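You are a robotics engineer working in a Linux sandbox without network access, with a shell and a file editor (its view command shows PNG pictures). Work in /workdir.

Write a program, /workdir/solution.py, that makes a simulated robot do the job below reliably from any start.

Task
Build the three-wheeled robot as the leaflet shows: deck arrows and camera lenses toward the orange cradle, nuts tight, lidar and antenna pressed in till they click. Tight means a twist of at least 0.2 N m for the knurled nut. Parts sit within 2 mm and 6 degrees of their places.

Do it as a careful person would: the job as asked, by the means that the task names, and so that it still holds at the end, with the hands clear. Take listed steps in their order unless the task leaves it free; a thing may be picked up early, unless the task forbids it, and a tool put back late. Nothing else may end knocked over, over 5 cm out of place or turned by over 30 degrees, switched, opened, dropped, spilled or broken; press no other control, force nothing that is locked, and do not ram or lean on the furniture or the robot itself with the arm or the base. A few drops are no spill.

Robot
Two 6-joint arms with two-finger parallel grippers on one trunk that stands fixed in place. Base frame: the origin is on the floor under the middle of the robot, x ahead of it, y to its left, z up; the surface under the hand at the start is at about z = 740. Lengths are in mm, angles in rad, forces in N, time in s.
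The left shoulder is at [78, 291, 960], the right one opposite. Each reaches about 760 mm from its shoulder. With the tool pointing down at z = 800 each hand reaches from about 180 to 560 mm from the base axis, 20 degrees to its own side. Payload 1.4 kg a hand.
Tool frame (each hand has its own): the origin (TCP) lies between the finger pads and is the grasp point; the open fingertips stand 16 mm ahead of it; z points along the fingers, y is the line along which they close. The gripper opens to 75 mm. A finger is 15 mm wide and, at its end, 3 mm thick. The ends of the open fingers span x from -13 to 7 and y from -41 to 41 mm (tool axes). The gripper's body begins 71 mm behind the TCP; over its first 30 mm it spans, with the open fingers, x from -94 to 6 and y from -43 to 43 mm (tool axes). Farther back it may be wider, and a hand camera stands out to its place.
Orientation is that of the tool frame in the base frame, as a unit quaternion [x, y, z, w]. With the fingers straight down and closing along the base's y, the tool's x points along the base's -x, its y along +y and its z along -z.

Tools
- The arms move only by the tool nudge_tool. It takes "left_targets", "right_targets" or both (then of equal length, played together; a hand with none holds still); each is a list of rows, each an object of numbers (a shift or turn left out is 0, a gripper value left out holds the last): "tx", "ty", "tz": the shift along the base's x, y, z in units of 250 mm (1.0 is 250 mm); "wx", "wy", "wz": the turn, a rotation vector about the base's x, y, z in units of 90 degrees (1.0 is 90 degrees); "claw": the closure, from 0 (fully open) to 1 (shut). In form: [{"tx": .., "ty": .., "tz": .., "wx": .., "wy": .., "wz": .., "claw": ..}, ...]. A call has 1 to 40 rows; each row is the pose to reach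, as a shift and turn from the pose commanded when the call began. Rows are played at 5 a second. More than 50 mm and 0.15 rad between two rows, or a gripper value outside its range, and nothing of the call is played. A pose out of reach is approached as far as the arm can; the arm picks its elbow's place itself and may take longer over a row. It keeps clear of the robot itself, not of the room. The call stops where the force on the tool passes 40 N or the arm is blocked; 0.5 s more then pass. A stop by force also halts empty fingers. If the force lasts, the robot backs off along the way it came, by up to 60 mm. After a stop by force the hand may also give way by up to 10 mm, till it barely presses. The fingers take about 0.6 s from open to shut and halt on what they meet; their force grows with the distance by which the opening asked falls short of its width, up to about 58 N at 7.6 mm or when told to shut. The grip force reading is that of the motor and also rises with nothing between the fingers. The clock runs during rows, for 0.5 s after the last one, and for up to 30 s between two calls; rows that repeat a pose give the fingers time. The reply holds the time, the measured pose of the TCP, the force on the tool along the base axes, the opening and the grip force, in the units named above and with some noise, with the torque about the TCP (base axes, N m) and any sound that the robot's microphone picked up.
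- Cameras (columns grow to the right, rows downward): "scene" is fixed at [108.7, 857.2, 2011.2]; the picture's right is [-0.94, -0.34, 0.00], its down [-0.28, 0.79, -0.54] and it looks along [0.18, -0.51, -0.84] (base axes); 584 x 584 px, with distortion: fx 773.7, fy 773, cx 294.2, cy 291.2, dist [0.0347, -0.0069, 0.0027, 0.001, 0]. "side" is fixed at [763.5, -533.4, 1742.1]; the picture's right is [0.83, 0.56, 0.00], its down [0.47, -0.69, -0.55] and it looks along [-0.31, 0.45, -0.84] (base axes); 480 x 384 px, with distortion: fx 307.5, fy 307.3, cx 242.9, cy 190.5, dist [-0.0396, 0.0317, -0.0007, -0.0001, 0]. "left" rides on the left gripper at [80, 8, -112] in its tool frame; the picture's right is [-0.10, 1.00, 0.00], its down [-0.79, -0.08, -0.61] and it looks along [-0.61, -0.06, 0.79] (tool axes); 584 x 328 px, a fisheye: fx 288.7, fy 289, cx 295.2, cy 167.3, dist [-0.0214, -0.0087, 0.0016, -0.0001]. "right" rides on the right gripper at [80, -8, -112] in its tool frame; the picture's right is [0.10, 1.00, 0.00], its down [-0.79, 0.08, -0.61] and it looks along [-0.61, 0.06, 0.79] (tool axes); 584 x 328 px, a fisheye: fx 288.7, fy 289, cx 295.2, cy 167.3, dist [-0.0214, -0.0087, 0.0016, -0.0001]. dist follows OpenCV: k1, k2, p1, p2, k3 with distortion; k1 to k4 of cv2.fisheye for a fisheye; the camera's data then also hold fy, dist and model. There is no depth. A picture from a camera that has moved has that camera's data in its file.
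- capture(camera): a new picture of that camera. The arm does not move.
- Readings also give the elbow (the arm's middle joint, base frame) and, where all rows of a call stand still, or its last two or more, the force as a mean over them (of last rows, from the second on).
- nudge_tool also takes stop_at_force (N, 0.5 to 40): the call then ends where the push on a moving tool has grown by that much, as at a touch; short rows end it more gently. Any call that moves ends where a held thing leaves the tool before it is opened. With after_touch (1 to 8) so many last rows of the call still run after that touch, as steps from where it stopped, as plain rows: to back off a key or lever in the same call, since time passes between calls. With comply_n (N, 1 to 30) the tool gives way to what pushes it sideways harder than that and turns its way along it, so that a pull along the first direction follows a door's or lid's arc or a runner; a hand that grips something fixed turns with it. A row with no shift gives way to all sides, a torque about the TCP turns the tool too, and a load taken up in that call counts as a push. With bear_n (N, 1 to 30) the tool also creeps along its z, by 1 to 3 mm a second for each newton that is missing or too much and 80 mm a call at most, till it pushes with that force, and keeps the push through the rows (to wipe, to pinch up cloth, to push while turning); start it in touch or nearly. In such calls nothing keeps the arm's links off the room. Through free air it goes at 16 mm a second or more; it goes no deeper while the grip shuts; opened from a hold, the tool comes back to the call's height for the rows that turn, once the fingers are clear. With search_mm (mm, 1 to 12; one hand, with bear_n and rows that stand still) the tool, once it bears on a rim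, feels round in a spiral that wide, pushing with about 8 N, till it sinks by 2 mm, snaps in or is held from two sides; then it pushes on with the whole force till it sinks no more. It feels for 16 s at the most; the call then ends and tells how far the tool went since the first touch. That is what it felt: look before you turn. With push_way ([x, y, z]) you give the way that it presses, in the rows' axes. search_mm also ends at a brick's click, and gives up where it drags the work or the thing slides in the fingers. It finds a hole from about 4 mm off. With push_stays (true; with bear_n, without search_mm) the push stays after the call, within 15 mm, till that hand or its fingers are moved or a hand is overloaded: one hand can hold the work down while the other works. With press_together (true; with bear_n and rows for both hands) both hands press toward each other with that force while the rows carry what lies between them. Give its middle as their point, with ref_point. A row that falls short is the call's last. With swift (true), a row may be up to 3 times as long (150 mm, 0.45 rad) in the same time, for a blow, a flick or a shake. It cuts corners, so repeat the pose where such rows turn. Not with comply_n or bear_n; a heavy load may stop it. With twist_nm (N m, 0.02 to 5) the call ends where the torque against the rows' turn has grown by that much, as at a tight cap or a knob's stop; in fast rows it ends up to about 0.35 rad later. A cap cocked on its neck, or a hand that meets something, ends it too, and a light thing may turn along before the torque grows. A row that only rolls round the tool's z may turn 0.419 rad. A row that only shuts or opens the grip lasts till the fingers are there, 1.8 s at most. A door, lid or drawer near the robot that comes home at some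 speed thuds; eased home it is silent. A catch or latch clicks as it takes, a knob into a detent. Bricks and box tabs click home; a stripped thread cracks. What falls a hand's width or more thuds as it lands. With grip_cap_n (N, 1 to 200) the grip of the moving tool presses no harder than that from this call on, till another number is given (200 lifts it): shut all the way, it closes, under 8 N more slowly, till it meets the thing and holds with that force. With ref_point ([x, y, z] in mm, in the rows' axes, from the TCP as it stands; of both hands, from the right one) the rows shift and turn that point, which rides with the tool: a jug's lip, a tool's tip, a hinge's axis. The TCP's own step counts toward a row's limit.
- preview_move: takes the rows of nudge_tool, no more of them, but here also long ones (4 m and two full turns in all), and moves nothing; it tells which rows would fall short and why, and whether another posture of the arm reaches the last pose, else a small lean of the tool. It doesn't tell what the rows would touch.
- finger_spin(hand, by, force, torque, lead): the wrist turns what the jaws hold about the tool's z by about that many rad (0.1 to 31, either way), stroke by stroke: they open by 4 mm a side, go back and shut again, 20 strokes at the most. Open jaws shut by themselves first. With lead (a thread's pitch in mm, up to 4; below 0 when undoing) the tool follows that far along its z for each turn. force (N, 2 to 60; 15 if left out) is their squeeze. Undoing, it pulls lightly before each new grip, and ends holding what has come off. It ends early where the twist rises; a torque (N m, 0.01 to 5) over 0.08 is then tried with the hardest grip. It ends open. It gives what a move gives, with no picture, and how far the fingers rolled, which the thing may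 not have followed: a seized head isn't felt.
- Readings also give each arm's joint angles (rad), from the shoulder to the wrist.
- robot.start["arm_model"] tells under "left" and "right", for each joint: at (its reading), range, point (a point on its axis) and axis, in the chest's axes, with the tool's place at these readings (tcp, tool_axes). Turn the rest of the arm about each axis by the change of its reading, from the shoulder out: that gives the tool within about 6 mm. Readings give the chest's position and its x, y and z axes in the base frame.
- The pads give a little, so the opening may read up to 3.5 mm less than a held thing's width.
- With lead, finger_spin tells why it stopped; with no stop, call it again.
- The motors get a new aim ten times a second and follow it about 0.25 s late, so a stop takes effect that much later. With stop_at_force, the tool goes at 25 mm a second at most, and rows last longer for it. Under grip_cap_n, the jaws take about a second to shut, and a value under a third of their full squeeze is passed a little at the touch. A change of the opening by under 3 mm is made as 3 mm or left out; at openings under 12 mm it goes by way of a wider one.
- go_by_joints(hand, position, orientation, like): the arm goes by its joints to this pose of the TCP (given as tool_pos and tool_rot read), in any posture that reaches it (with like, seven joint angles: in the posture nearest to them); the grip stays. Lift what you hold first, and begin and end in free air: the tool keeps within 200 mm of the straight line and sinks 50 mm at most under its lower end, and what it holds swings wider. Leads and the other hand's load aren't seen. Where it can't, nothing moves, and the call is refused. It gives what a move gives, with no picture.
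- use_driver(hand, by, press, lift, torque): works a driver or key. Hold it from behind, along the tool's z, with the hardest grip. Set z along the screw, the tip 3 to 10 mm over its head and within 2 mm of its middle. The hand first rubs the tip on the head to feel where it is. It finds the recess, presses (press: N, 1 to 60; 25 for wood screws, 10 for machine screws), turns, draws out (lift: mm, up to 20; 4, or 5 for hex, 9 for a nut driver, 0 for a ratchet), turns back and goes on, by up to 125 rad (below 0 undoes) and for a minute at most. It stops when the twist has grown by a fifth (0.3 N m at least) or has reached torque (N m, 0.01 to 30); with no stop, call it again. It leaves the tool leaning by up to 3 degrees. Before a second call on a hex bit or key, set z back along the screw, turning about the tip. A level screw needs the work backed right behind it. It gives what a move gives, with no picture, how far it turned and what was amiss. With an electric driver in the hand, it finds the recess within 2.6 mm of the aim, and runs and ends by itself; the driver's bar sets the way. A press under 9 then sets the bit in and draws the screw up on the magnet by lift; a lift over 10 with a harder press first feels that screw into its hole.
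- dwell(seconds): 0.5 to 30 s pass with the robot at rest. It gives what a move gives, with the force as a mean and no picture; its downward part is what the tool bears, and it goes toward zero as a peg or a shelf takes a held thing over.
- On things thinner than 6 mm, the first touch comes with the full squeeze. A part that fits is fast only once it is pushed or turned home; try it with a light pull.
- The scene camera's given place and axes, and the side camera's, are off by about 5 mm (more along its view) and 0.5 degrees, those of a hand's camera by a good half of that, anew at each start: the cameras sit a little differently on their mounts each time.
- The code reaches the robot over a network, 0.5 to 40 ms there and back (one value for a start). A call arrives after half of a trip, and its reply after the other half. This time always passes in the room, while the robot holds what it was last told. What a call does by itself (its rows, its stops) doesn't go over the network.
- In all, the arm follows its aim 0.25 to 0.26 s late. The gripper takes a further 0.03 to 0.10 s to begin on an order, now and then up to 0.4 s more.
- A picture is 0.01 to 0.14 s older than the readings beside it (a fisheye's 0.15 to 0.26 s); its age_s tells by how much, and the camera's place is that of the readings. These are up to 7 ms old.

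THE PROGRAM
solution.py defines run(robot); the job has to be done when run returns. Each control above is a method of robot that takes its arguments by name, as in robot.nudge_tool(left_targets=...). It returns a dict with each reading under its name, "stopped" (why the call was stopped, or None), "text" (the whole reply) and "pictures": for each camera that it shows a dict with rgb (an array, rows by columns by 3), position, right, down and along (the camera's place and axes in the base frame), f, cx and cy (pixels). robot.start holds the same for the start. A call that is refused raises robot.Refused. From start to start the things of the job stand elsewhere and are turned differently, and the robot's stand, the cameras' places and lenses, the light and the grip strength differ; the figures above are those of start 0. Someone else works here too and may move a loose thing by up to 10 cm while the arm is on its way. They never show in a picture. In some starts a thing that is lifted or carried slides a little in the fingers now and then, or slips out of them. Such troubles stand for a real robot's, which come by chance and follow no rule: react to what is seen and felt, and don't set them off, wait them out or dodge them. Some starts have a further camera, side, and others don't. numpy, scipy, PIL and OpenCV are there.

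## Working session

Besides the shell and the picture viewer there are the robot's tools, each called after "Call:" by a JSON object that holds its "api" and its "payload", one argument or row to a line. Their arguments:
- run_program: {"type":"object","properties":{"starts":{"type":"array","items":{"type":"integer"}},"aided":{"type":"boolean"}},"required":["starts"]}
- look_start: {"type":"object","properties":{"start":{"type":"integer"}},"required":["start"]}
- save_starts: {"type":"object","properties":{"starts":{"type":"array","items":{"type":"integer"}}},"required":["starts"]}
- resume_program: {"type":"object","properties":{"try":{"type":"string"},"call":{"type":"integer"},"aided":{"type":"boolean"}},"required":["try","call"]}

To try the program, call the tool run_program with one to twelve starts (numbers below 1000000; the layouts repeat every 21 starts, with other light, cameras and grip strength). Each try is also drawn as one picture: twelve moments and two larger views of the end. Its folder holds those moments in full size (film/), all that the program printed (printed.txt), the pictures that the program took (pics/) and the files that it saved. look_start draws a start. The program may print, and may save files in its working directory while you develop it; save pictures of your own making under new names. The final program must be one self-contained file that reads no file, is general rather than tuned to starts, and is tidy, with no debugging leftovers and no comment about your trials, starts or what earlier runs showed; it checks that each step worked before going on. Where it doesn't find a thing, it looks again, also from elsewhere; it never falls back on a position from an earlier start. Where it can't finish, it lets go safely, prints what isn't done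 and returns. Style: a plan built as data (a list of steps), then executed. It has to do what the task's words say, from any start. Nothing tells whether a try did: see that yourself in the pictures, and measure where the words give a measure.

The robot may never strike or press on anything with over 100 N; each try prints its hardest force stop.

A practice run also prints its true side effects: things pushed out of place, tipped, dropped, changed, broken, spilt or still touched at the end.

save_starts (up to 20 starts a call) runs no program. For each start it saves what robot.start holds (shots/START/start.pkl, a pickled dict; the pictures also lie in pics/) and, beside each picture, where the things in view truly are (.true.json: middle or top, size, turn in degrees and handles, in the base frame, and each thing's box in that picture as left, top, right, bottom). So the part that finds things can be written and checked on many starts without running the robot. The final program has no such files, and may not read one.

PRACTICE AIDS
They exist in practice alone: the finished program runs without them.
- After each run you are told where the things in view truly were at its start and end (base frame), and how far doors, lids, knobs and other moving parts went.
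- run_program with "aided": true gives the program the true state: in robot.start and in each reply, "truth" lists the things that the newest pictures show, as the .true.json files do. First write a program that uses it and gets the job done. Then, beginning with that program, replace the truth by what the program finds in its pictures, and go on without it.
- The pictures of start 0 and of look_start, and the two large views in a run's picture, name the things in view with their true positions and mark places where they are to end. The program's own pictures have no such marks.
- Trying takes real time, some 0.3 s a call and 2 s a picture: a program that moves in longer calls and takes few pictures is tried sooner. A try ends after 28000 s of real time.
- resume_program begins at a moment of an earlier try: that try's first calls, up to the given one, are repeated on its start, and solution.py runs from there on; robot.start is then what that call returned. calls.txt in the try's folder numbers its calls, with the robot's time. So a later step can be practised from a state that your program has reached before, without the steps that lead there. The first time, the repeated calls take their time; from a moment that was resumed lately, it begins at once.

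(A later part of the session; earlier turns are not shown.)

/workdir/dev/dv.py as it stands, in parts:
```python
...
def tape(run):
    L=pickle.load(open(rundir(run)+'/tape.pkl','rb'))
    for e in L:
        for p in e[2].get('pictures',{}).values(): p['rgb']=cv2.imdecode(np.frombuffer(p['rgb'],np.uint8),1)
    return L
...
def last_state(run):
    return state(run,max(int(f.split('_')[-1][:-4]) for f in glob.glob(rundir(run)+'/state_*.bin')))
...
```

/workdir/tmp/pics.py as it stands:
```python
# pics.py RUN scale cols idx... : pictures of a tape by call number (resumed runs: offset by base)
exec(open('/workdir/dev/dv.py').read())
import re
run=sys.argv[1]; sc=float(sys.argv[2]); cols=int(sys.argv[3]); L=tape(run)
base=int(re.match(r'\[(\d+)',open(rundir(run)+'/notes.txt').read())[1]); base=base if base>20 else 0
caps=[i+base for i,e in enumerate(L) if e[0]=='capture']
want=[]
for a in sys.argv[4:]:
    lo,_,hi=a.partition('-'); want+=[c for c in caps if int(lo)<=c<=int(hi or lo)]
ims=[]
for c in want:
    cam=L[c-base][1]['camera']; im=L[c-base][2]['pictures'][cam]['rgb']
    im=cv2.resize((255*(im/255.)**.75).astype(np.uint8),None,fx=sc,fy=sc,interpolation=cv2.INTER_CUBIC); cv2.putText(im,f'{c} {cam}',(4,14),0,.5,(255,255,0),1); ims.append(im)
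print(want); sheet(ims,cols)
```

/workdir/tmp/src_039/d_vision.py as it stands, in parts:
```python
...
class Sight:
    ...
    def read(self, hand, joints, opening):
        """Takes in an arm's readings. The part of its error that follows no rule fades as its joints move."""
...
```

Call:
{"api": "run_program", "payload": {
  "starts": [169,172,174,175,176,177,180,183,185,186,187,188]
}}

```text
start 169: the program ran to its end; ended at 105 s after 61 calls; force stops 0; side effects: none; picture: runs/040_start169/film.png
truly, at the start (base frame, mm): drive unit middle [398.0, 478.0, 761.0], turned -109.0 degrees; drive unit middle [331.0, 258.0, 761.0], turned 105.0 degrees; drive unit middle [354.0, 69.0, 761.0], turned 111.0 degrees; short spacer middle [379.0, -289.0, 755.0], turned 103.0 degrees; short spacer middle [449.0, -526.0, 755.0], turned 94.0 degrees; short spacer middle [448.0, -144.0, 755.0], turned 166.0 degrees; long spacer middle [384.0, -60.0, 765.0], turned 72.0 degrees; long spacer middle [445.0, -477.0, 765.0], turned -46.0 degrees; long spacer middle [380.0, -208.0, 765.0], turned 178.0 degrees; lower deck middle [624.0, 243.0, 760.0], turned 180.0 degrees; upper deck middle [570.0, -205.0, 761.0], turned -90.0 degrees; robot battery middle [594.0, 485.0, 755.0], turned -121.0 degrees; robot computer middle [724.0, 411.0, 751.0], turned -70.0 degrees; stereo camera middle [424.0, -402.0, 754.0], turned 61.0 degrees; knurled nut middle [338.0, -82.0, 748.0], turned -121.0 degrees; knurled nut middle [430.0, -307.0, 748.0], turned 172.0 degrees
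truly, at the end (base frame, mm): drive unit middle [398.0, 478.0, 761.0], turned -109.0 degrees; drive unit middle [331.0, 258.0, 761.0], turned 105.0 degrees; drive unit middle [354.0, 69.0, 761.0], turned 111.0 degrees; short spacer middle [379.0, -289.0, 755.0], turned 103.0 degrees; short spacer middle [449.0, -526.0, 755.0], turned 94.0 degrees; short spacer middle [448.0, -144.0, 755.0], turned 166.0 degrees; long spacer middle [384.0, -60.0, 765.0], turned 72.0 degrees; long spacer middle [445.0, -477.0, 765.0], turned -46.0 degrees; long spacer middle [380.0, -208.0, 765.0], turned 178.0 degrees; lower deck middle [624.0, 243.0, 760.0], turned 180.0 degrees; upper deck middle [570.0, -205.0, 761.0], turned -90.0 degrees; robot battery middle [594.0, 485.0, 755.0], turned -121.0 degrees; robot computer middle [724.0, 411.0, 751.0], turned -70.0 degrees; stereo camera middle [424.0, -402.0, 754.0], turned 61.0 degrees; knurled nut middle [338.0, -82.0, 748.0], turned -121.0 degrees; knurled nut middle [430.0, -307.0, 748.0], turned 172.0 degrees
missing []
calls 61 pics 20 real 220s in calls 77s

start 172: the program ran to its end; ended at 102 s after 62 calls; force stops 0; side effects: none; picture: runs/040_start172/film.png
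truly, at the start (base frame, mm): drive unit middle [363.0, 390.0, 761.0], turned 154.0 degrees; drive unit middle [292.0, 208.0, 767.0], turned 175.0 degrees; drive unit middle [271.0, 70.0, 761.0], turned 101.0 degrees; short spacer middle [386.0, 61.0, 755.0], turned -102.0 degrees; short spacer middle [333.0, -16.0, 755.0], turned 57.0 degrees; short spacer middle [407.0, -340.0, 755.0], turned -28.0 degrees; long spacer middle [342.0, -214.0, 765.0], turned -4.0 degrees; long spacer middle [331.0, -174.0, 765.0], turned 42.0 degrees; long spacer middle [261.0, -267.0, 747.0], turned -76.0 degrees; lower deck middle [520.0, 165.0, 760.0], turned -90.0 degrees; upper deck middle [551.0, -329.0, 761.0], turned -89.0 degrees; robot battery middle [623.0, 432.0, 755.0], turned 53.0 degrees; robot computer middle [740.0, 309.0, 751.0], turned -80.0 degrees; stereo camera middle [416.0, -576.0, 754.0], turned 46.0 degrees; knurled nut middle [349.0, -409.0, 748.0], turned 110.0 degrees; knurled nut middle [406.0, -467.0, 748.0], turned 37.0 degrees
truly, at the end (base frame, mm): drive unit middle [363.0, 390.0, 761.0], turned 154.0 degrees; drive unit middle [292.0, 208.0, 767.0], turned 175.0 degrees; drive unit middle [271.0, 70.0, 761.0], turned 101.0 degrees; short spacer middle [386.0, 61.0, 755.0], turned -102.0 degrees; short spacer middle [333.0, -16.0, 755.0], turned 57.0 degrees; short spacer middle [407.0, -340.0, 755.0], turned -28.0 degrees; long spacer middle [342.0, -214.0, 765.0], turned -4.0 degrees; long spacer middle [331.0, -174.0, 765.0], turned 42.0 degrees; long spacer middle [261.0, -267.0, 747.0], turned -76.0 degrees; lower deck middle [520.0, 165.0, 760.0], turned -90.0 degrees; upper deck middle [551.0, -329.0, 761.0], turned -89.0 degrees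; robot battery middle [623.0, 432.0, 755.0], turned 53.0 degrees; robot computer middle [740.0, 309.0, 751.0], turned -80.0 degrees; stereo camera middle [416.0, -576.0, 754.0], turned 46.0 degrees; knurled nut middle [349.0, -409.0, 748.0], turned 110.0 degrees; knurled nut middle [406.0, -467.0, 748.0], turned 37.0 degrees
missing []
calls 62 pics 20 real 234s in calls 78s

start 174: the program ran to its end; ended at 102 s after 61 calls; force stops 0; side effects: none; picture: runs/040_start174/film.png
truly, at the start (base frame, mm): drive unit middle [426.0, 464.0, 761.0], turned 174.0 degrees; drive unit middle [341.0, 305.0, 771.0], turned 180.0 degrees; drive unit middle [341.0, 220.0, 771.0], turned 180.0 degrees; short spacer middle [310.0, 5.0, 755.0], turned 74.0 degrees; short spacer middle [313.0, 99.0, 755.0], turned 173.0 degrees; short spacer middle [305.0, -72.0, 755.0], turned -61.0 degrees; long spacer middle [517.0, -331.0, 769.0], turned 81.0 degrees; long spacer middle [381.0, -503.0, 765.0], turned -12.0 degrees; long spacer middle [259.0, -360.0, 765.0], turned 159.0 degrees; lower deck middle [560.0, 250.0, 760.0], turned -166.0 degrees; upper deck middle [553.0, -219.0, 761.0], turned 179.0 degrees; robot battery middle [656.0, 427.0, 755.0], turned -175.0 degrees; robot computer middle [607.0, 512.0, 751.0], turned 109.0 degrees; stereo camera middle [405.0, -319.0, 754.0], turned 1.0 degrees; knurled nut middle [387.0, -146.0, 748.0], turned -110.0 degrees; knurled nut middle [420.0, -265.0, 748.0], turned 159.0 degrees
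truly, at the end (base frame, mm): drive unit middle [426.0, 464.0, 761.0], turned 174.0 degrees; drive unit middle [341.0, 305.0, 771.0], turned 180.0 degrees; drive unit middle [341.0, 220.0, 771.0], turned 180.0 degrees; short spacer middle [310.0, 5.0, 755.0], turned 74.0 degrees; short spacer middle [313.0, 99.0, 755.0], turned 173.0 degrees; short spacer middle [305.0, -72.0, 755.0], turned -61.0 degrees; long spacer middle [517.0, -331.0, 769.0], turned 81.0 degrees; long spacer middle [381.0, -503.0, 765.0], turned -12.0 degrees; long spacer middle [259.0, -360.0, 765.0], turned 159.0 degrees; lower deck middle [560.0, 250.0, 760.0], turned -166.0 degrees; upper deck middle [553.0, -219.0, 761.0], turned 179.0 degrees; robot battery middle [656.0, 427.0, 755.0], turned -175.0 degrees; robot computer middle [607.0, 512.0, 751.0], turned 109.0 degrees; stereo camera middle [405.0, -319.0, 754.0], turned 1.0 degrees; knurled nut middle [387.0, -146.0, 748.0], turned -110.0 degrees; knurled nut middle [420.0, -265.0, 748.0], turned 159.0 degrees
missing []
calls 61 pics 20 real 233s in calls 77s

start 175: the program ran to its end; ended at 104 s after 61 calls; force stops 0; side effects: none; picture: runs/040_start175/film.png
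truly, at the start (base frame, mm): drive unit middle [535.0, 377.0, 761.0], turned -18.0 degrees; drive unit middle [391.0, 155.0, 771.0], turned 180.0 degrees; drive unit middle [391.0, 70.0, 771.0], turned 180.0 degrees; short spacer middle [372.0, -78.0, 755.0], turned 85.0 degrees; short spacer middle [450.0, -476.0, 755.0], turned -131.0 degrees; short spacer middle [416.0, -280.0, 755.0], turned -19.0 degrees; long spacer middle [394.0, -459.0, 765.0], turned 111.0 degrees; long spacer middle [417.0, -634.0, 765.0], turned -85.0 degrees; long spacer middle [570.0, -458.0, 756.0], turned 171.0 degrees; lower deck middle [603.0, 211.0, 756.0], turned 7.0 degrees; upper deck middle [570.0, -355.0, 761.0], turned -90.0 degrees; robot battery middle [363.0, -21.0, 755.0], turned -25.0 degrees; robot computer middle [435.0, 303.0, 751.0], turned 78.0 degrees; stereo camera middle [397.0, -168.0, 754.0], turned 96.0 degrees; knurled nut middle [340.0, -169.0, 748.0], turned 167.0 degrees; knurled nut middle [439.0, -535.0, 748.0], turned -120.0 degrees
truly, at the end (base frame, mm): drive unit middle [535.0, 377.0, 761.0], turned -18.0 degrees; drive unit middle [391.0, 155.0, 771.0], turned 180.0 degrees; drive unit middle [391.0, 70.0, 771.0], turned 180.0 degrees; short spacer middle [372.0, -78.0, 755.0], turned 85.0 degrees; short spacer middle [450.0, -476.0, 755.0], turned -131.0 degrees; short spacer middle [416.0, -280.0, 755.0], turned -19.0 degrees; long spacer middle [394.0, -459.0, 765.0], turned 111.0 degrees; long spacer middle [417.0, -634.0, 765.0], turned -85.0 degrees; long spacer middle [570.0, -458.0, 756.0], turned 171.0 degrees; lower deck middle [603.0, 211.0, 756.0], turned 7.0 degrees; upper deck middle [570.0, -355.0, 761.0], turned -90.0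 degrees; robot battery middle [363.0, -21.0, 755.0], turned -25.0 degrees; robot computer middle [435.0, 303.0, 751.0], turned 78.0 degrees; stereo camera middle [397.0, -168.0, 754.0], turned 96.0 degrees; knurled nut middle [340.0, -169.0, 748.0], turned 167.0 degrees; knurled nut middle [439.0, -535.0, 748.0], turned -120.0 degrees
missing []
calls 61 pics 20 real 236s in calls 78s

start 176: the program ran to its end; ended at 168 s after 96 calls; force stops 0; side effects: none; picture: runs/040_start176/film.png
truly, at the start (base frame, mm): drive unit middle [502.0, 519.0, 761.0], turned 10.0 degrees; drive unit middle [502.0, 445.0, 761.0], turned 4.0 degrees; drive unit middle [286.0, 175.0, 761.0], turned 83.0 degrees; short spacer middle [295.0, 87.0, 755.0], turned -75.0 degrees; short spacer middle [343.0, -379.0, 755.0], turned 54.0 degrees; short spacer middle [610.0, -322.0, 755.0], turned 50.0 degrees; long spacer middle [268.0, -319.0, 765.0], turned -48.0 degrees; long spacer middle [308.0, -74.0, 765.0], turned 158.0 degrees; long spacer middle [569.0, -442.0, 765.0], turned 30.0 degrees; lower deck middle [559.0, 250.0, 760.0], turned -180.0 degrees; upper deck middle [520.0, -205.0, 761.0], turned -90.0 degrees; robot battery middle [417.0, 311.0, 755.0], turned 103.0 degrees; robot computer middle [413.0, 492.0, 751.0], turned -63.0 degrees; stereo camera middle [369.0, -125.0, 754.0], turned -100.0 degrees; knurled nut middle [359.0, -212.0, 748.0], turned 160.0 degrees; knurled nut middle [670.0, -409.0, 748.0], turned 48.0 degrees
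truly, at the end (base frame, mm): drive unit middle [502.0, 519.0, 761.0], turned 10.0 degrees; drive unit middle [502.0, 445.0, 761.0], turned 4.0 degrees; drive unit middle [286.0, 175.0, 761.0], turned 83.0 degrees; short spacer middle [295.0, 87.0, 755.0], turned -75.0 degrees; short spacer middle [343.0, -379.0, 755.0], turned 54.0 degrees; short spacer middle [610.0, -322.0, 755.0], turned 50.0 degrees; long spacer middle [268.0, -319.0, 765.0], turned -48.0 degrees; long spacer middle [308.0, -74.0, 765.0], turned 158.0 degrees; long spacer middle [569.0, -442.0, 765.0], turned 30.0 degrees; lower deck middle [559.0, 250.0, 760.0], turned -180.0 degrees; upper deck middle [520.0, -205.0, 761.0], turned -90.0 degrees; robot battery middle [417.0, 311.0, 755.0], turned 103.0 degrees; robot computer middle [413.0, 492.0, 751.0], turned -63.0 degrees; stereo camera middle [369.0, -125.0, 754.0], turned -100.0 degrees; knurled nut middle [359.0, -212.0, 748.0], turned 160.0 degrees; knurled nut middle [670.0, -409.0, 748.0], turned 48.0 degrees
missing []
calls 96 pics 32 real 286s in calls 117s

start 177: the program ran to its end; ended at 102 s after 60 calls; force stops 0; side effects: none; picture: runs/040_start177/film.png
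truly, at the start (base frame, mm): drive unit middle [376.0, 290.0, 761.0], turned 81.0 degrees; drive unit middle [423.0, 463.0, 761.0], turned -3.0 degrees; drive unit middle [400.0, 82.0, 761.0], turned 175.0 degrees; short spacer middle [420.0, -66.0, 755.0], turned 163.0 degrees; short spacer middle [438.0, -337.0, 755.0], turned 173.0 degrees; short spacer middle [523.0, -336.0, 755.0], turned -42.0 degrees; long spacer middle [420.0, 16.0, 765.0], turned -125.0 degrees; long spacer middle [363.0, -14.0, 765.0], turned 17.0 degrees; long spacer middle [482.0, -362.0, 765.0], turned 52.0 degrees; lower deck middle [586.0, 269.0, 760.0], turned -163.0 degrees; upper deck middle [620.0, -205.0, 761.0], turned -90.0 degrees; robot battery middle [564.0, 457.0, 755.0], turned 82.0 degrees; robot computer middle [757.0, 462.0, 751.0], turned -168.0 degrees; stereo camera middle [478.0, -259.0, 754.0], turned -87.0 degrees; knurled nut middle [736.0, 122.0, 748.0], turned 138.0 degrees; knurled nut middle [496.0, -126.0, 748.0], turned 166.0 degrees
truly, at the end (base frame, mm): drive unit middle [376.0, 290.0, 761.0], turned 81.0 degrees; drive unit middle [423.0, 463.0, 761.0], turned -3.0 degrees; drive unit middle [400.0, 82.0, 761.0], turned 175.0 degrees; short spacer middle [420.0, -66.0, 755.0], turned 163.0 degrees; short spacer middle [438.0, -337.0, 755.0], turned 173.0 degrees; short spacer middle [523.0, -336.0, 755.0], turned -42.0 degrees; long spacer middle [420.0, 16.0, 765.0], turned -125.0 degrees; long spacer middle [363.0, -14.0, 765.0], turned 17.0 degrees; long spacer middle [482.0, -362.0, 765.0], turned 52.0 degrees; lower deck middle [586.0, 269.0, 760.0], turned -163.0 degrees; upper deck middle [620.0, -205.0, 761.0], turned -90.0 degrees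; robot battery middle [564.0, 457.0, 755.0], turned 82.0 degrees; robot computer middle [757.0, 462.0, 751.0], turned -168.0 degrees; stereo camera middle [478.0, -259.0, 754.0], turned -87.0 degrees; knurled nut middle [736.0, 122.0, 748.0], turned 138.0 degrees; knurled nut middle [496.0, -126.0, 748.0], turned 166.0 degrees
missing []
calls 60 pics 20 real 253s in calls 77s

start 180: the program ran to its end; ended at 96 s after 59 calls; force stops 0; side effects: none; picture: runs/040_start180/film.png
truly, at the start (base frame, mm): drive unit middle [241.0, 390.0, 771.0], turned 180.0 degrees; drive unit middle [282.0, 250.0, 761.0], turned 93.0 degrees; drive unit middle [203.0, 150.0, 761.0], turned -86.0 degrees; short spacer middle [528.0, 3.0, 755.0], turned 99.0 degrees; short spacer middle [455.0, -314.0, 747.0], turned 174.0 degrees; short spacer middle [305.0, -242.0, 755.0], turned 117.0 degrees; long spacer middle [293.0, -310.0, 765.0], turned -78.0 degrees; long spacer middle [540.0, -296.0, 765.0], turned -65.0 degrees; long spacer middle [515.0, -433.0, 765.0], turned 70.0 degrees; lower deck middle [452.0, 271.0, 760.0], turned 169.0 degrees; upper deck middle [420.0, -205.0, 761.0], turned -90.0 degrees; robot battery middle [272.0, 478.0, 755.0], turned -144.0 degrees; robot computer middle [527.0, 445.0, 751.0], turned -178.0 degrees; stereo camera middle [276.0, -156.0, 754.0], turned 14.0 degrees; knurled nut middle [240.0, -33.0, 748.0], turned 3.0 degrees; knurled nut middle [574.0, -84.0, 748.0], turned 116.0 degrees
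truly, at the end (base frame, mm): drive unit middle [241.0, 390.0, 771.0], turned 180.0 degrees; drive unit middle [282.0, 250.0, 761.0], turned 93.0 degrees; drive unit middle [203.0, 150.0, 761.0], turned -86.0 degrees; short spacer middle [528.0, 3.0, 755.0], turned 99.0 degrees; short spacer middle [455.0, -314.0, 747.0], turned 174.0 degrees; short spacer middle [305.0, -242.0, 755.0], turned 117.0 degrees; long spacer middle [293.0, -310.0, 765.0], turned -78.0 degrees; long spacer middle [540.0, -296.0, 765.0], turned -65.0 degrees; long spacer middle [515.0, -433.0, 765.0], turned 70.0 degrees; lower deck middle [452.0, 271.0, 760.0], turned 169.0 degrees; upper deck middle [420.0, -205.0, 761.0], turned -90.0 degrees; robot battery middle [272.0, 478.0, 755.0], turned -144.0 degrees; robot computer middle [527.0, 445.0, 751.0], turned -178.0 degrees; stereo camera middle [276.0, -156.0, 754.0], turned 14.0 degrees; knurled nut middle [240.0, -33.0, 748.0], turned 3.0 degrees; knurled nut middle [574.0, -84.0, 748.0], turned 116.0 degrees
missing []
calls 59 pics 19 real 243s in calls 77s

start 183: the program ran to its end; ended at 51 s after 25 calls; force stops 0; side effects: none; picture: runs/040_start183/film.png
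truly, at the start (base frame, mm): drive unit middle [391.0, 440.0, 771.0], turned 180.0 degrees; drive unit middle [402.0, 582.0, 761.0], turned -62.0 degrees; drive unit middle [447.0, 259.0, 761.0], turned -41.0 degrees; short spacer middle [415.0, -57.0, 755.0], turned 46.0 degrees; short spacer middle [457.0, -217.0, 755.0], turned 90.0 degrees; short spacer middle [376.0, 149.0, 755.0], turned -73.0 degrees; long spacer middle [426.0, -284.0, 765.0], turned 54.0 degrees; long spacer middle [473.0, -273.0, 765.0], turned 14.0 degrees; long spacer middle [439.0, -324.0, 765.0], turned -81.0 degrees; lower deck middle [612.0, 318.0, 760.0], turned -6.0 degrees; upper deck middle [570.0, -155.0, 761.0], turned -90.0 degrees; robot battery middle [601.0, 540.0, 755.0], turned 73.0 degrees; robot computer middle [472.0, 388.0, 751.0], turned 94.0 degrees; stereo camera middle [370.0, -416.0, 754.0], turned -31.0 degrees; knurled nut middle [383.0, -167.0, 748.0], turned 152.0 degrees; knurled nut middle [454.0, -134.0, 748.0], turned -174.0 degrees
truly, at the end (base frame, mm): drive unit middle [391.0, 440.0, 771.0], turned 180.0 degrees; drive unit middle [402.0, 582.0, 761.0], turned -62.0 degrees; drive unit middle [447.0, 259.0, 761.0], turned -41.0 degrees; short spacer middle [415.0, -57.0, 755.0], turned 46.0 degrees; short spacer middle [457.0, -217.0, 755.0], turned 90.0 degrees; short spacer middle [376.0, 149.0, 755.0], turned -73.0 degrees; long spacer middle [426.0, -284.0, 765.0], turned 54.0 degrees; long spacer middle [473.0, -273.0, 765.0], turned 14.0 degrees; long spacer middle [439.0, -324.0, 765.0], turned -81.0 degrees; lower deck middle [612.0, 318.0, 760.0], turned -6.0 degrees; upper deck middle [570.0, -155.0, 761.0], turned -90.0 degrees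; robot battery middle [601.0, 540.0, 755.0], turned 73.0 degrees; robot computer middle [472.0, 388.0, 751.0], turned 94.0 degrees; stereo camera middle [370.0, -416.0, 754.0], turned -31.0 degrees; knurled nut middle [383.0, -167.0, 748.0], turned 152.0 degrees; knurled nut middle [454.0, -134.0, 748.0], turned -174.0 degrees
run
    try: dev_main(_TAPE)
         ~~~~~~~~^^^^^^^
  File "solution.py", line 2714, in dev_main
    hands.eyes.calibrate()
    ~~~~~~~~~~~~~~~~~~~~^^
  File "solution.py", line 1709, in calibrate
    raise Trouble("the chassis is not to be seen")
<run_path>.Trouble: the chassis is not to be seen

calls 25 pics 8 real 149s in calls 36s

start 185: the program ran to its end; ended at 98 s after 60 calls; force stops 0; side effects: none; picture: runs/040_start185/film.png
truly, at the start (base frame, mm): drive unit middle [291.0, 440.0, 771.0], turned 180.0 degrees; drive unit middle [291.0, 355.0, 771.0], turned 180.0 degrees; drive unit middle [291.0, 270.0, 771.0], turned 180.0 degrees; short spacer middle [253.0, 205.0, 755.0], turned -137.0 degrees; short spacer middle [603.0, -223.0, 755.0], turned -26.0 degrees; short spacer middle [229.0, -419.0, 755.0], turned 178.0 degrees; long spacer middle [268.0, 15.0, 765.0], turned 70.0 degrees; long spacer middle [253.0, 68.0, 765.0], turned 46.0 degrees; long spacer middle [294.0, -73.0, 747.0], turned -82.0 degrees; lower deck middle [470.0, 315.0, 760.0], turned -90.0 degrees; upper deck middle [470.0, -155.0, 761.0], turned -90.0 degrees; robot battery middle [577.0, 522.0, 755.0], turned -84.0 degrees; robot computer middle [351.0, 538.0, 751.0], turned -69.0 degrees; stereo camera middle [661.0, -317.0, 754.0], turned -127.0 degrees; knurled nut middle [587.0, -57.0, 748.0], turned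 86.0 degrees; knurled nut middle [297.0, -318.0, 748.0], turned -114.0 degrees
truly, at the end (base frame, mm): drive unit middle [291.0, 440.0, 771.0], turned 180.0 degrees; drive unit middle [291.0, 355.0, 771.0], turned 180.0 degrees; drive unit middle [291.0, 270.0, 771.0], turned 180.0 degrees; short spacer middle [253.0, 205.0, 755.0], turned -137.0 degrees; short spacer middle [603.0, -223.0, 755.0], turned -26.0 degrees; short spacer middle [229.0, -419.0, 755.0], turned 178.0 degrees; long spacer middle [268.0, 15.0, 765.0], turned 70.0 degrees; long spacer middle [253.0, 68.0, 765.0], turned 46.0 degrees; long spacer middle [294.0, -73.0, 747.0], turned -82.0 degrees; lower deck middle [470.0, 315.0, 760.0], turned -90.0 degrees; upper deck middle [470.0, -155.0, 761.0], turned -90.0 degrees; robot battery middle [577.0, 522.0, 755.0], turned -84.0 degrees; robot computer middle [351.0, 538.0, 751.0], turned -69.0 degrees; stereo camera middle [661.0, -317.0, 754.0], turned -127.0 degrees; knurled nut middle [587.0, -57.0, 748.0], turned 86.0 degrees; knurled nut middle [297.0, -318.0, 748.0], turned -114.0 degrees
missing []
calls 60 pics 20 real 236s in calls 75s

start 186: the program ran to its end; ended at 110 s after 62 calls; force stops 0; side effects: none; picture: runs/040_start186/film.png
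truly, at the start (base frame, mm): drive unit middle [322.0, 367.0, 761.0], turned -174.0 degrees; drive unit middle [341.0, 205.0, 771.0], turned 180.0 degrees; drive unit middle [341.0, 120.0, 771.0], turned 180.0 degrees; short spacer middle [349.0, -386.0, 755.0], turned -167.0 degrees; short spacer middle [294.0, -372.0, 761.0], turned 171.0 degrees; short spacer middle [667.0, -293.0, 755.0], turned -10.0 degrees; long spacer middle [626.0, -445.0, 765.0], turned 91.0 degrees; long spacer middle [392.0, -430.0, 765.0], turned -174.0 degrees; long spacer middle [275.0, -281.0, 765.0], turned -59.0 degrees; lower deck middle [512.0, 232.0, 759.0], turned 169.0 degrees; upper deck middle [520.0, -305.0, 761.0], turned -90.0 degrees; robot battery middle [670.0, 218.0, 755.0], turned 1.0 degrees; robot computer middle [786.0, 257.0, 751.0], turned 149.0 degrees; stereo camera middle [385.0, -285.0, 754.0], turned 110.0 degrees; knurled nut middle [353.0, -523.0, 748.0], turned -143.0 degrees; knurled nut middle [695.0, -334.0, 748.0], turned 7.0 degrees
truly, at the end (base frame, mm): drive unit middle [322.0, 367.0, 761.0], turned -174.0 degrees; drive unit middle [341.0, 205.0, 771.0], turned 180.0 degrees; drive unit middle [341.0, 120.0, 771.0], turned 180.0 degrees; short spacer middle [349.0, -386.0, 755.0], turned -167.0 degrees; short spacer middle [294.0, -372.0, 761.0], turned 171.0 degrees; short spacer middle [667.0, -293.0, 755.0], turned -10.0 degrees; long spacer middle [626.0, -445.0, 765.0], turned 91.0 degrees; long spacer middle [392.0, -430.0, 765.0], turned -174.0 degrees; long spacer middle [275.0, -281.0, 765.0], turned -59.0 degrees; lower deck middle [512.0, 232.0, 759.0], turned 169.0 degrees; upper deck middle [520.0, -305.0, 761.0], turned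 -90.0 degrees; robot battery middle [670.0, 218.0, 755.0], turned 1.0 degrees; robot computer middle [786.0, 257.0, 751.0], turned 149.0 degrees; stereo camera middle [385.0, -285.0, 754.0], turned 110.0 degrees; knurled nut middle [353.0, -523.0, 748.0], turned -143.0 degrees; knurled nut middle [695.0, -334.0, 748.0], turned 7.0 degrees
missing []
calls 62 pics 20 real 252s in calls 81s

start 187: the program ran to its end; ended at 92 s after 60 calls; force stops 0; side effects: none; picture: runs/040_start187/film.png
truly, at the start (base frame, mm): drive unit middle [296.0, 493.0, 761.0], turned 148.0 degrees; drive unit middle [291.0, 355.0, 771.0], turned 180.0 degrees; drive unit middle [291.0, 270.0, 771.0], turned 180.0 degrees; short spacer middle [253.0, 183.0, 755.0], turned 179.0 degrees; short spacer middle [319.0, -73.0, 755.0], turned -5.0 degrees; short spacer middle [354.0, -324.0, 755.0], turned -56.0 degrees; long spacer middle [301.0, -121.0, 765.0], turned -54.0 degrees; long spacer middle [612.0, -155.0, 765.0], turned -109.0 degrees; long spacer middle [327.0, -179.0, 765.0], turned 153.0 degrees; lower deck middle [454.0, 326.0, 760.0], turned 7.0 degrees; upper deck middle [470.0, -155.0, 761.0], turned -90.0 degrees; robot battery middle [425.0, 553.0, 755.0], turned 90.0 degrees; robot computer middle [646.0, 465.0, 751.0], turned 34.0 degrees; stereo camera middle [584.0, -412.0, 754.0], turned -51.0 degrees; knurled nut middle [350.0, -249.0, 748.0], turned -177.0 degrees; knurled nut middle [295.0, -12.0, 748.0], turned -66.0 degrees
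truly, at the end (base frame, mm): drive unit middle [296.0, 493.0, 761.0], turned 148.0 degrees; drive unit middle [291.0, 355.0, 771.0], turned 180.0 degrees; drive unit middle [291.0, 270.0, 771.0], turned 180.0 degrees; short spacer middle [253.0, 183.0, 755.0], turned 179.0 degrees; short spacer middle [319.0, -73.0, 755.0], turned -5.0 degrees; short spacer middle [354.0, -324.0, 755.0], turned -56.0 degrees; long spacer middle [301.0, -121.0, 765.0], turned -54.0 degrees; long spacer middle [612.0, -155.0, 765.0], turned -109.0 degrees; long spacer middle [327.0, -179.0, 765.0], turned 153.0 degrees; lower deck middle [454.0, 326.0, 760.0], turned 7.0 degrees; upper deck middle [470.0, -155.0, 761.0], turned -90.0 degrees; robot battery middle [425.0, 553.0, 755.0], turned 90.0 degrees; robot computer middle [646.0, 465.0, 751.0], turned 34.0 degrees; stereo camera middle [584.0, -412.0, 754.0], turned -51.0 degrees; knurled nut middle [350.0, -249.0, 748.0], turned -177.0 degrees; knurled nut middle [295.0, -12.0, 748.0], turned -66.0 degrees
missing []
calls 60 pics 20 real 243s in calls 74s

start 188: the program ran to its end; ended at 93 s after 60 calls; force stops 0; side effects: none; picture: runs/040_start188/film.png
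truly, at the start (base frame, mm): drive unit middle [368.0, 406.0, 761.0], turned -82.0 degrees; drive unit middle [441.0, 305.0, 771.0], turned 180.0 degrees; drive unit middle [377.0, 113.0, 761.0], turned -85.0 degrees; short spacer middle [483.0, -130.0, 755.0], turned -64.0 degrees; short spacer middle [445.0, -276.0, 755.0], turned 89.0 degrees; short spacer middle [463.0, -228.0, 755.0], turned 159.0 degrees; long spacer middle [372.0, -197.0, 765.0], turned -166.0 degrees; long spacer middle [405.0, -65.0, 765.0], turned 40.0 degrees; long spacer middle [493.0, -358.0, 765.0], turned -117.0 degrees; lower deck middle [620.0, 265.0, 760.0], turned -90.0 degrees; upper deck middle [620.0, -205.0, 761.0], turned -90.0 degrees; robot battery middle [720.0, 412.0, 755.0], turned 167.0 degrees; robot computer middle [755.0, 312.0, 751.0], turned 152.0 degrees; stereo camera middle [477.0, -464.0, 754.0], turned 104.0 degrees; knurled nut middle [451.0, -370.0, 748.0], turned -74.0 degrees; knurled nut middle [678.0, -440.0, 748.0], turned -79.0 degrees
truly, at the end (base frame, mm): drive unit middle [368.0, 406.0, 761.0], turned -82.0 degrees; drive unit middle [441.0, 305.0, 771.0], turned 180.0 degrees; drive unit middle [377.0, 113.0, 761.0], turned -85.0 degrees; short spacer middle [483.0, -130.0, 755.0], turned -64.0 degrees; short spacer middle [445.0, -276.0, 755.0], turned 89.0 degrees; short spacer middle [463.0, -228.0, 755.0], turned 159.0 degrees; long spacer middle [372.0, -197.0, 765.0], turned -166.0 degrees; long spacer middle [405.0, -65.0, 765.0], turned 40.0 degrees; long spacer middle [493.0, -358.0, 765.0], turned -117.0 degrees; lower deck middle [620.0, 265.0, 760.0], turned -90.0 degrees; upper deck middle [620.0, -205.0, 761.0], turned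 -90.0 degrees; robot battery middle [720.0, 412.0, 755.0], turned 167.0 degrees; robot computer middle [755.0, 312.0, 751.0], turned 152.0 degrees; stereo camera middle [477.0, -464.0, 754.0], turned 104.0 degrees; knurled nut middle [451.0, -370.0, 748.0], turned -74.0 degrees; knurled nut middle [678.0, -440.0, 748.0], turned -79.0 degrees
missing []
calls 60 pics 20 real 232s in calls 74s
```

```bash
cd /workdir; ls -ld --time-style=full-iso runs/040_*/notes.txt | awk '{print $7,$9}'; cut -c1-170 runs/040_start183/notes.txt | head -36 | awk '{print $4,$6,$7,$8,$9}' | tr '\n' ';'; python tmp/pics.py 040_183 1 2 1-30
```

```text
00:36:05.383782773 runs/040_start169/notes.txt
00:36:23.131782014 runs/040_start172/notes.txt
00:37:13.023944105 runs/040_start174/notes.txt
00:37:15.004621571 runs/040_start175/notes.txt
00:37:17.104812698 runs/040_start176/notes.txt
00:37:06.412923311 runs/040_start177/notes.txt
00:36:57.191841026 runs/040_start180/notes.txt
00:35:49.675783444 runs/040_start183/notes.txt
00:37:11.127011698 runs/040_start185/notes.txt
00:37:05.869768881 runs/040_start186/notes.txt
00:36:32.854325022 runs/040_start187/notes.txt
00:36:41.592925455 runs/040_start188/notes.txt
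left 0.10 38 (-1.89 264.86);right 0.05 275 (-0.99 3012.50);left 0.20 14 (-1.31 58.52);right 0.07 320 (-1.16 3438.44);right 0.69 320 (1.40 5163.28);left 0.12 320 (-2.46 4347.13);left 0.07 204 (-1.24 2144.49);left 0.14 117 (-2.73 1051.29);right 0.10 212 (-0.99 2778.37);left 0.50 21 (0.13 75.42);right 0.05 320 (-2.27 5062.60);right 0.71 320 (1.43 5124.61);left 0.11 320 (-2.56 3837.78);left 0.08 176 (-1.11 1831.58);right 0.07 278 (-1.21 3261.73);right 0.04 286 (-0.89 2859.13);right 0.74 320 (1.36 4870.66);left 0.09 319 (-2.09 4068.11);left 0.05 223 (-0.61 2032.08);right 0.05 274 (-1.26 2772.96);right 0.08 215 (-1.13 2049.07);right 0.73 320 (1.36 4869.12);left 0.10 297 (-1.97 3465.25);left 0.11 81 (-1.13 503.12);left 0.16 23 (2.38 74.67);right 0.06 320 (-2.90 5638.76);left 0.08 290 (-3.31 2869.84);right 0.09 320 (-3.11 6002.63);right 0.70 320 (1.79 4094.20);left 0.09 320 (-2.51 5149.49);right 0.19 92 (-0.02 479.15);left 0.04 320 (-1.88 4559.09);left 0.08 35 (-1.35 203.77);right 0.03 320 (-2.38 5297.79);left 0.15 200 (-2.78 2249.75);right 0.12 202 (-2.21 1447.14);[3, 6, 9, 13, 16, 19, 22, 25]
```

View /workdir/tmp/a.png

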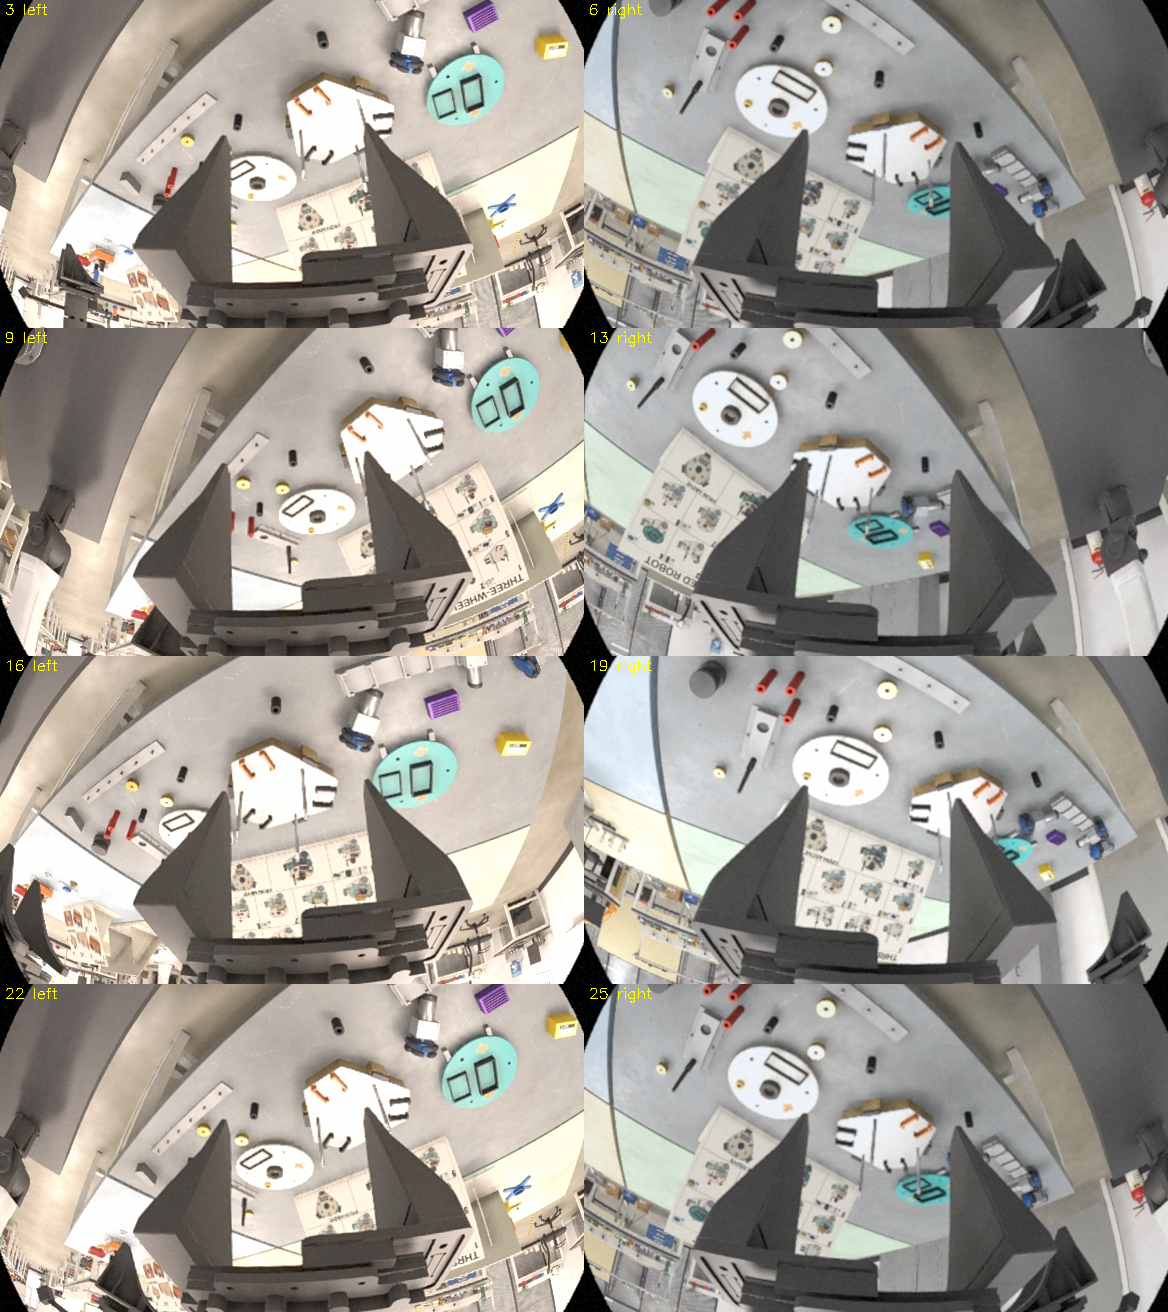

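```bash
cd /workdir; python - <<'E'
exec(open('/workdir/dev/dv.py').read())
L=tape('040_183'); im=L[3][2]['pictures']['left']['rgb']
print(im[125,275:345:3].T); print(im[60,250:300:6].T); print(im[165:200:3,275].T); print(im[230,290:360:5].T)
for d in sorted(glob.glob('runs/040*')):
    try: E=last_state('040_'+d.split('start')[1]); print(d[-3:],{c:v.round().tolist() for c,v in E.sight.bench_colours.items()})
    except Exception as e: pass
E
```

```text
[[185 178 173 174  78  92 255 255 255 254 255 253 255 255 254 252 254 253 254 255 255 255 255 255]
 [176 168 162 163  60  76 255 255 255 255 255 253 255 255 255 255 255 254 254 255 255 255 255 254]
 [165 158 151 150  42  62 253 255 255 255 255 253 255 255 254 255 255 255 255 255 254 255 255 255]]
[[172 168 165 163 161 156 154 158 151]
 [161 158 154 153 150 144 145 148 140]
 [150 148 144 142 140 134 133 136 127]]
[[255 255 253 254 255 255 254 254 255 255 255 255]
 [255 254 255 254 255 254 255 254 254 254 254 255]
 [255 255 252 254 255 254 255 254 255 252 253 252]]
[[255 254 197 212 255 255 176 217 255 255 255 200 146 254]
 [252 251 185 196 243 241 157 199 238 254 244 172 134 249]
 [225 224 165 173 217 220 139 176 213 225 218 145 120 222]]
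169 {'left': [133.0, 141.0, 141.0], 'right': [130.0, 134.0, 136.0], 'scene': [124.0, 130.0, 131.0], 'side': [130.0, 135.0, 137.0]}
172 {'left': [99.0, 109.0, 118.0], 'right': [93.0, 99.0, 105.0], 'scene': [112.0, 120.0, 128.0], 'side': [119.0, 127.0, 135.0]}
174 {'left': [104.0, 114.0, 112.0], 'right': [92.0, 98.0, 97.0], 'scene': [112.0, 130.0, 136.0], 'side': [118.0, 124.0, 124.0]}
175 {'left': [119.0, 129.0, 130.0], 'right': [167.0, 177.0, 183.0], 'scene': [142.0, 141.0, 139.0], 'side': [145.0, 151.0, 155.0]}
176 {'left': [118.0, 122.0, 124.0], 'right': [153.0, 158.0, 160.0], 'scene': [156.0, 157.0, 157.0], 'side': [170.0, 170.0, 169.0]}
177 {'left': [128.0, 136.0, 136.0], 'right': [147.0, 150.0, 149.0], 'scene': [152.0, 151.0, 149.0], 'side': [146.0, 146.0, 144.0]}
180 {'left': [108.0, 117.0, 117.0], 'right': [123.0, 122.0, 120.0], 'scene': [130.0, 133.0, 134.0], 'side': [130.0, 124.0, 119.0]}
185 {'left': [116.0, 131.0, 141.0], 'right': [127.0, 137.0, 145.0], 'scene': [102.0, 107.0, 110.0], 'side': [113.0, 128.0, 137.0]}
186 {'left': [111.0, 117.0, 119.0], 'right': [123.0, 130.0, 132.0], 'scene': [123.0, 133.0, 138.0], 'side': [119.0, 124.0, 126.0]}
187 {'left': [126.0, 133.0, 134.0], 'right': [158.0, 153.0, 150.0], 'scene': [141.0, 145.0, 145.0], 'side': [149.0, 156.0, 157.0]}
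188 {'left': [103.0, 111.0, 118.0], 'right': [98.0, 103.0, 110.0], 'scene': [123.0, 132.0, 140.0], 'side': [106.0, 114.0, 122.0]}
```

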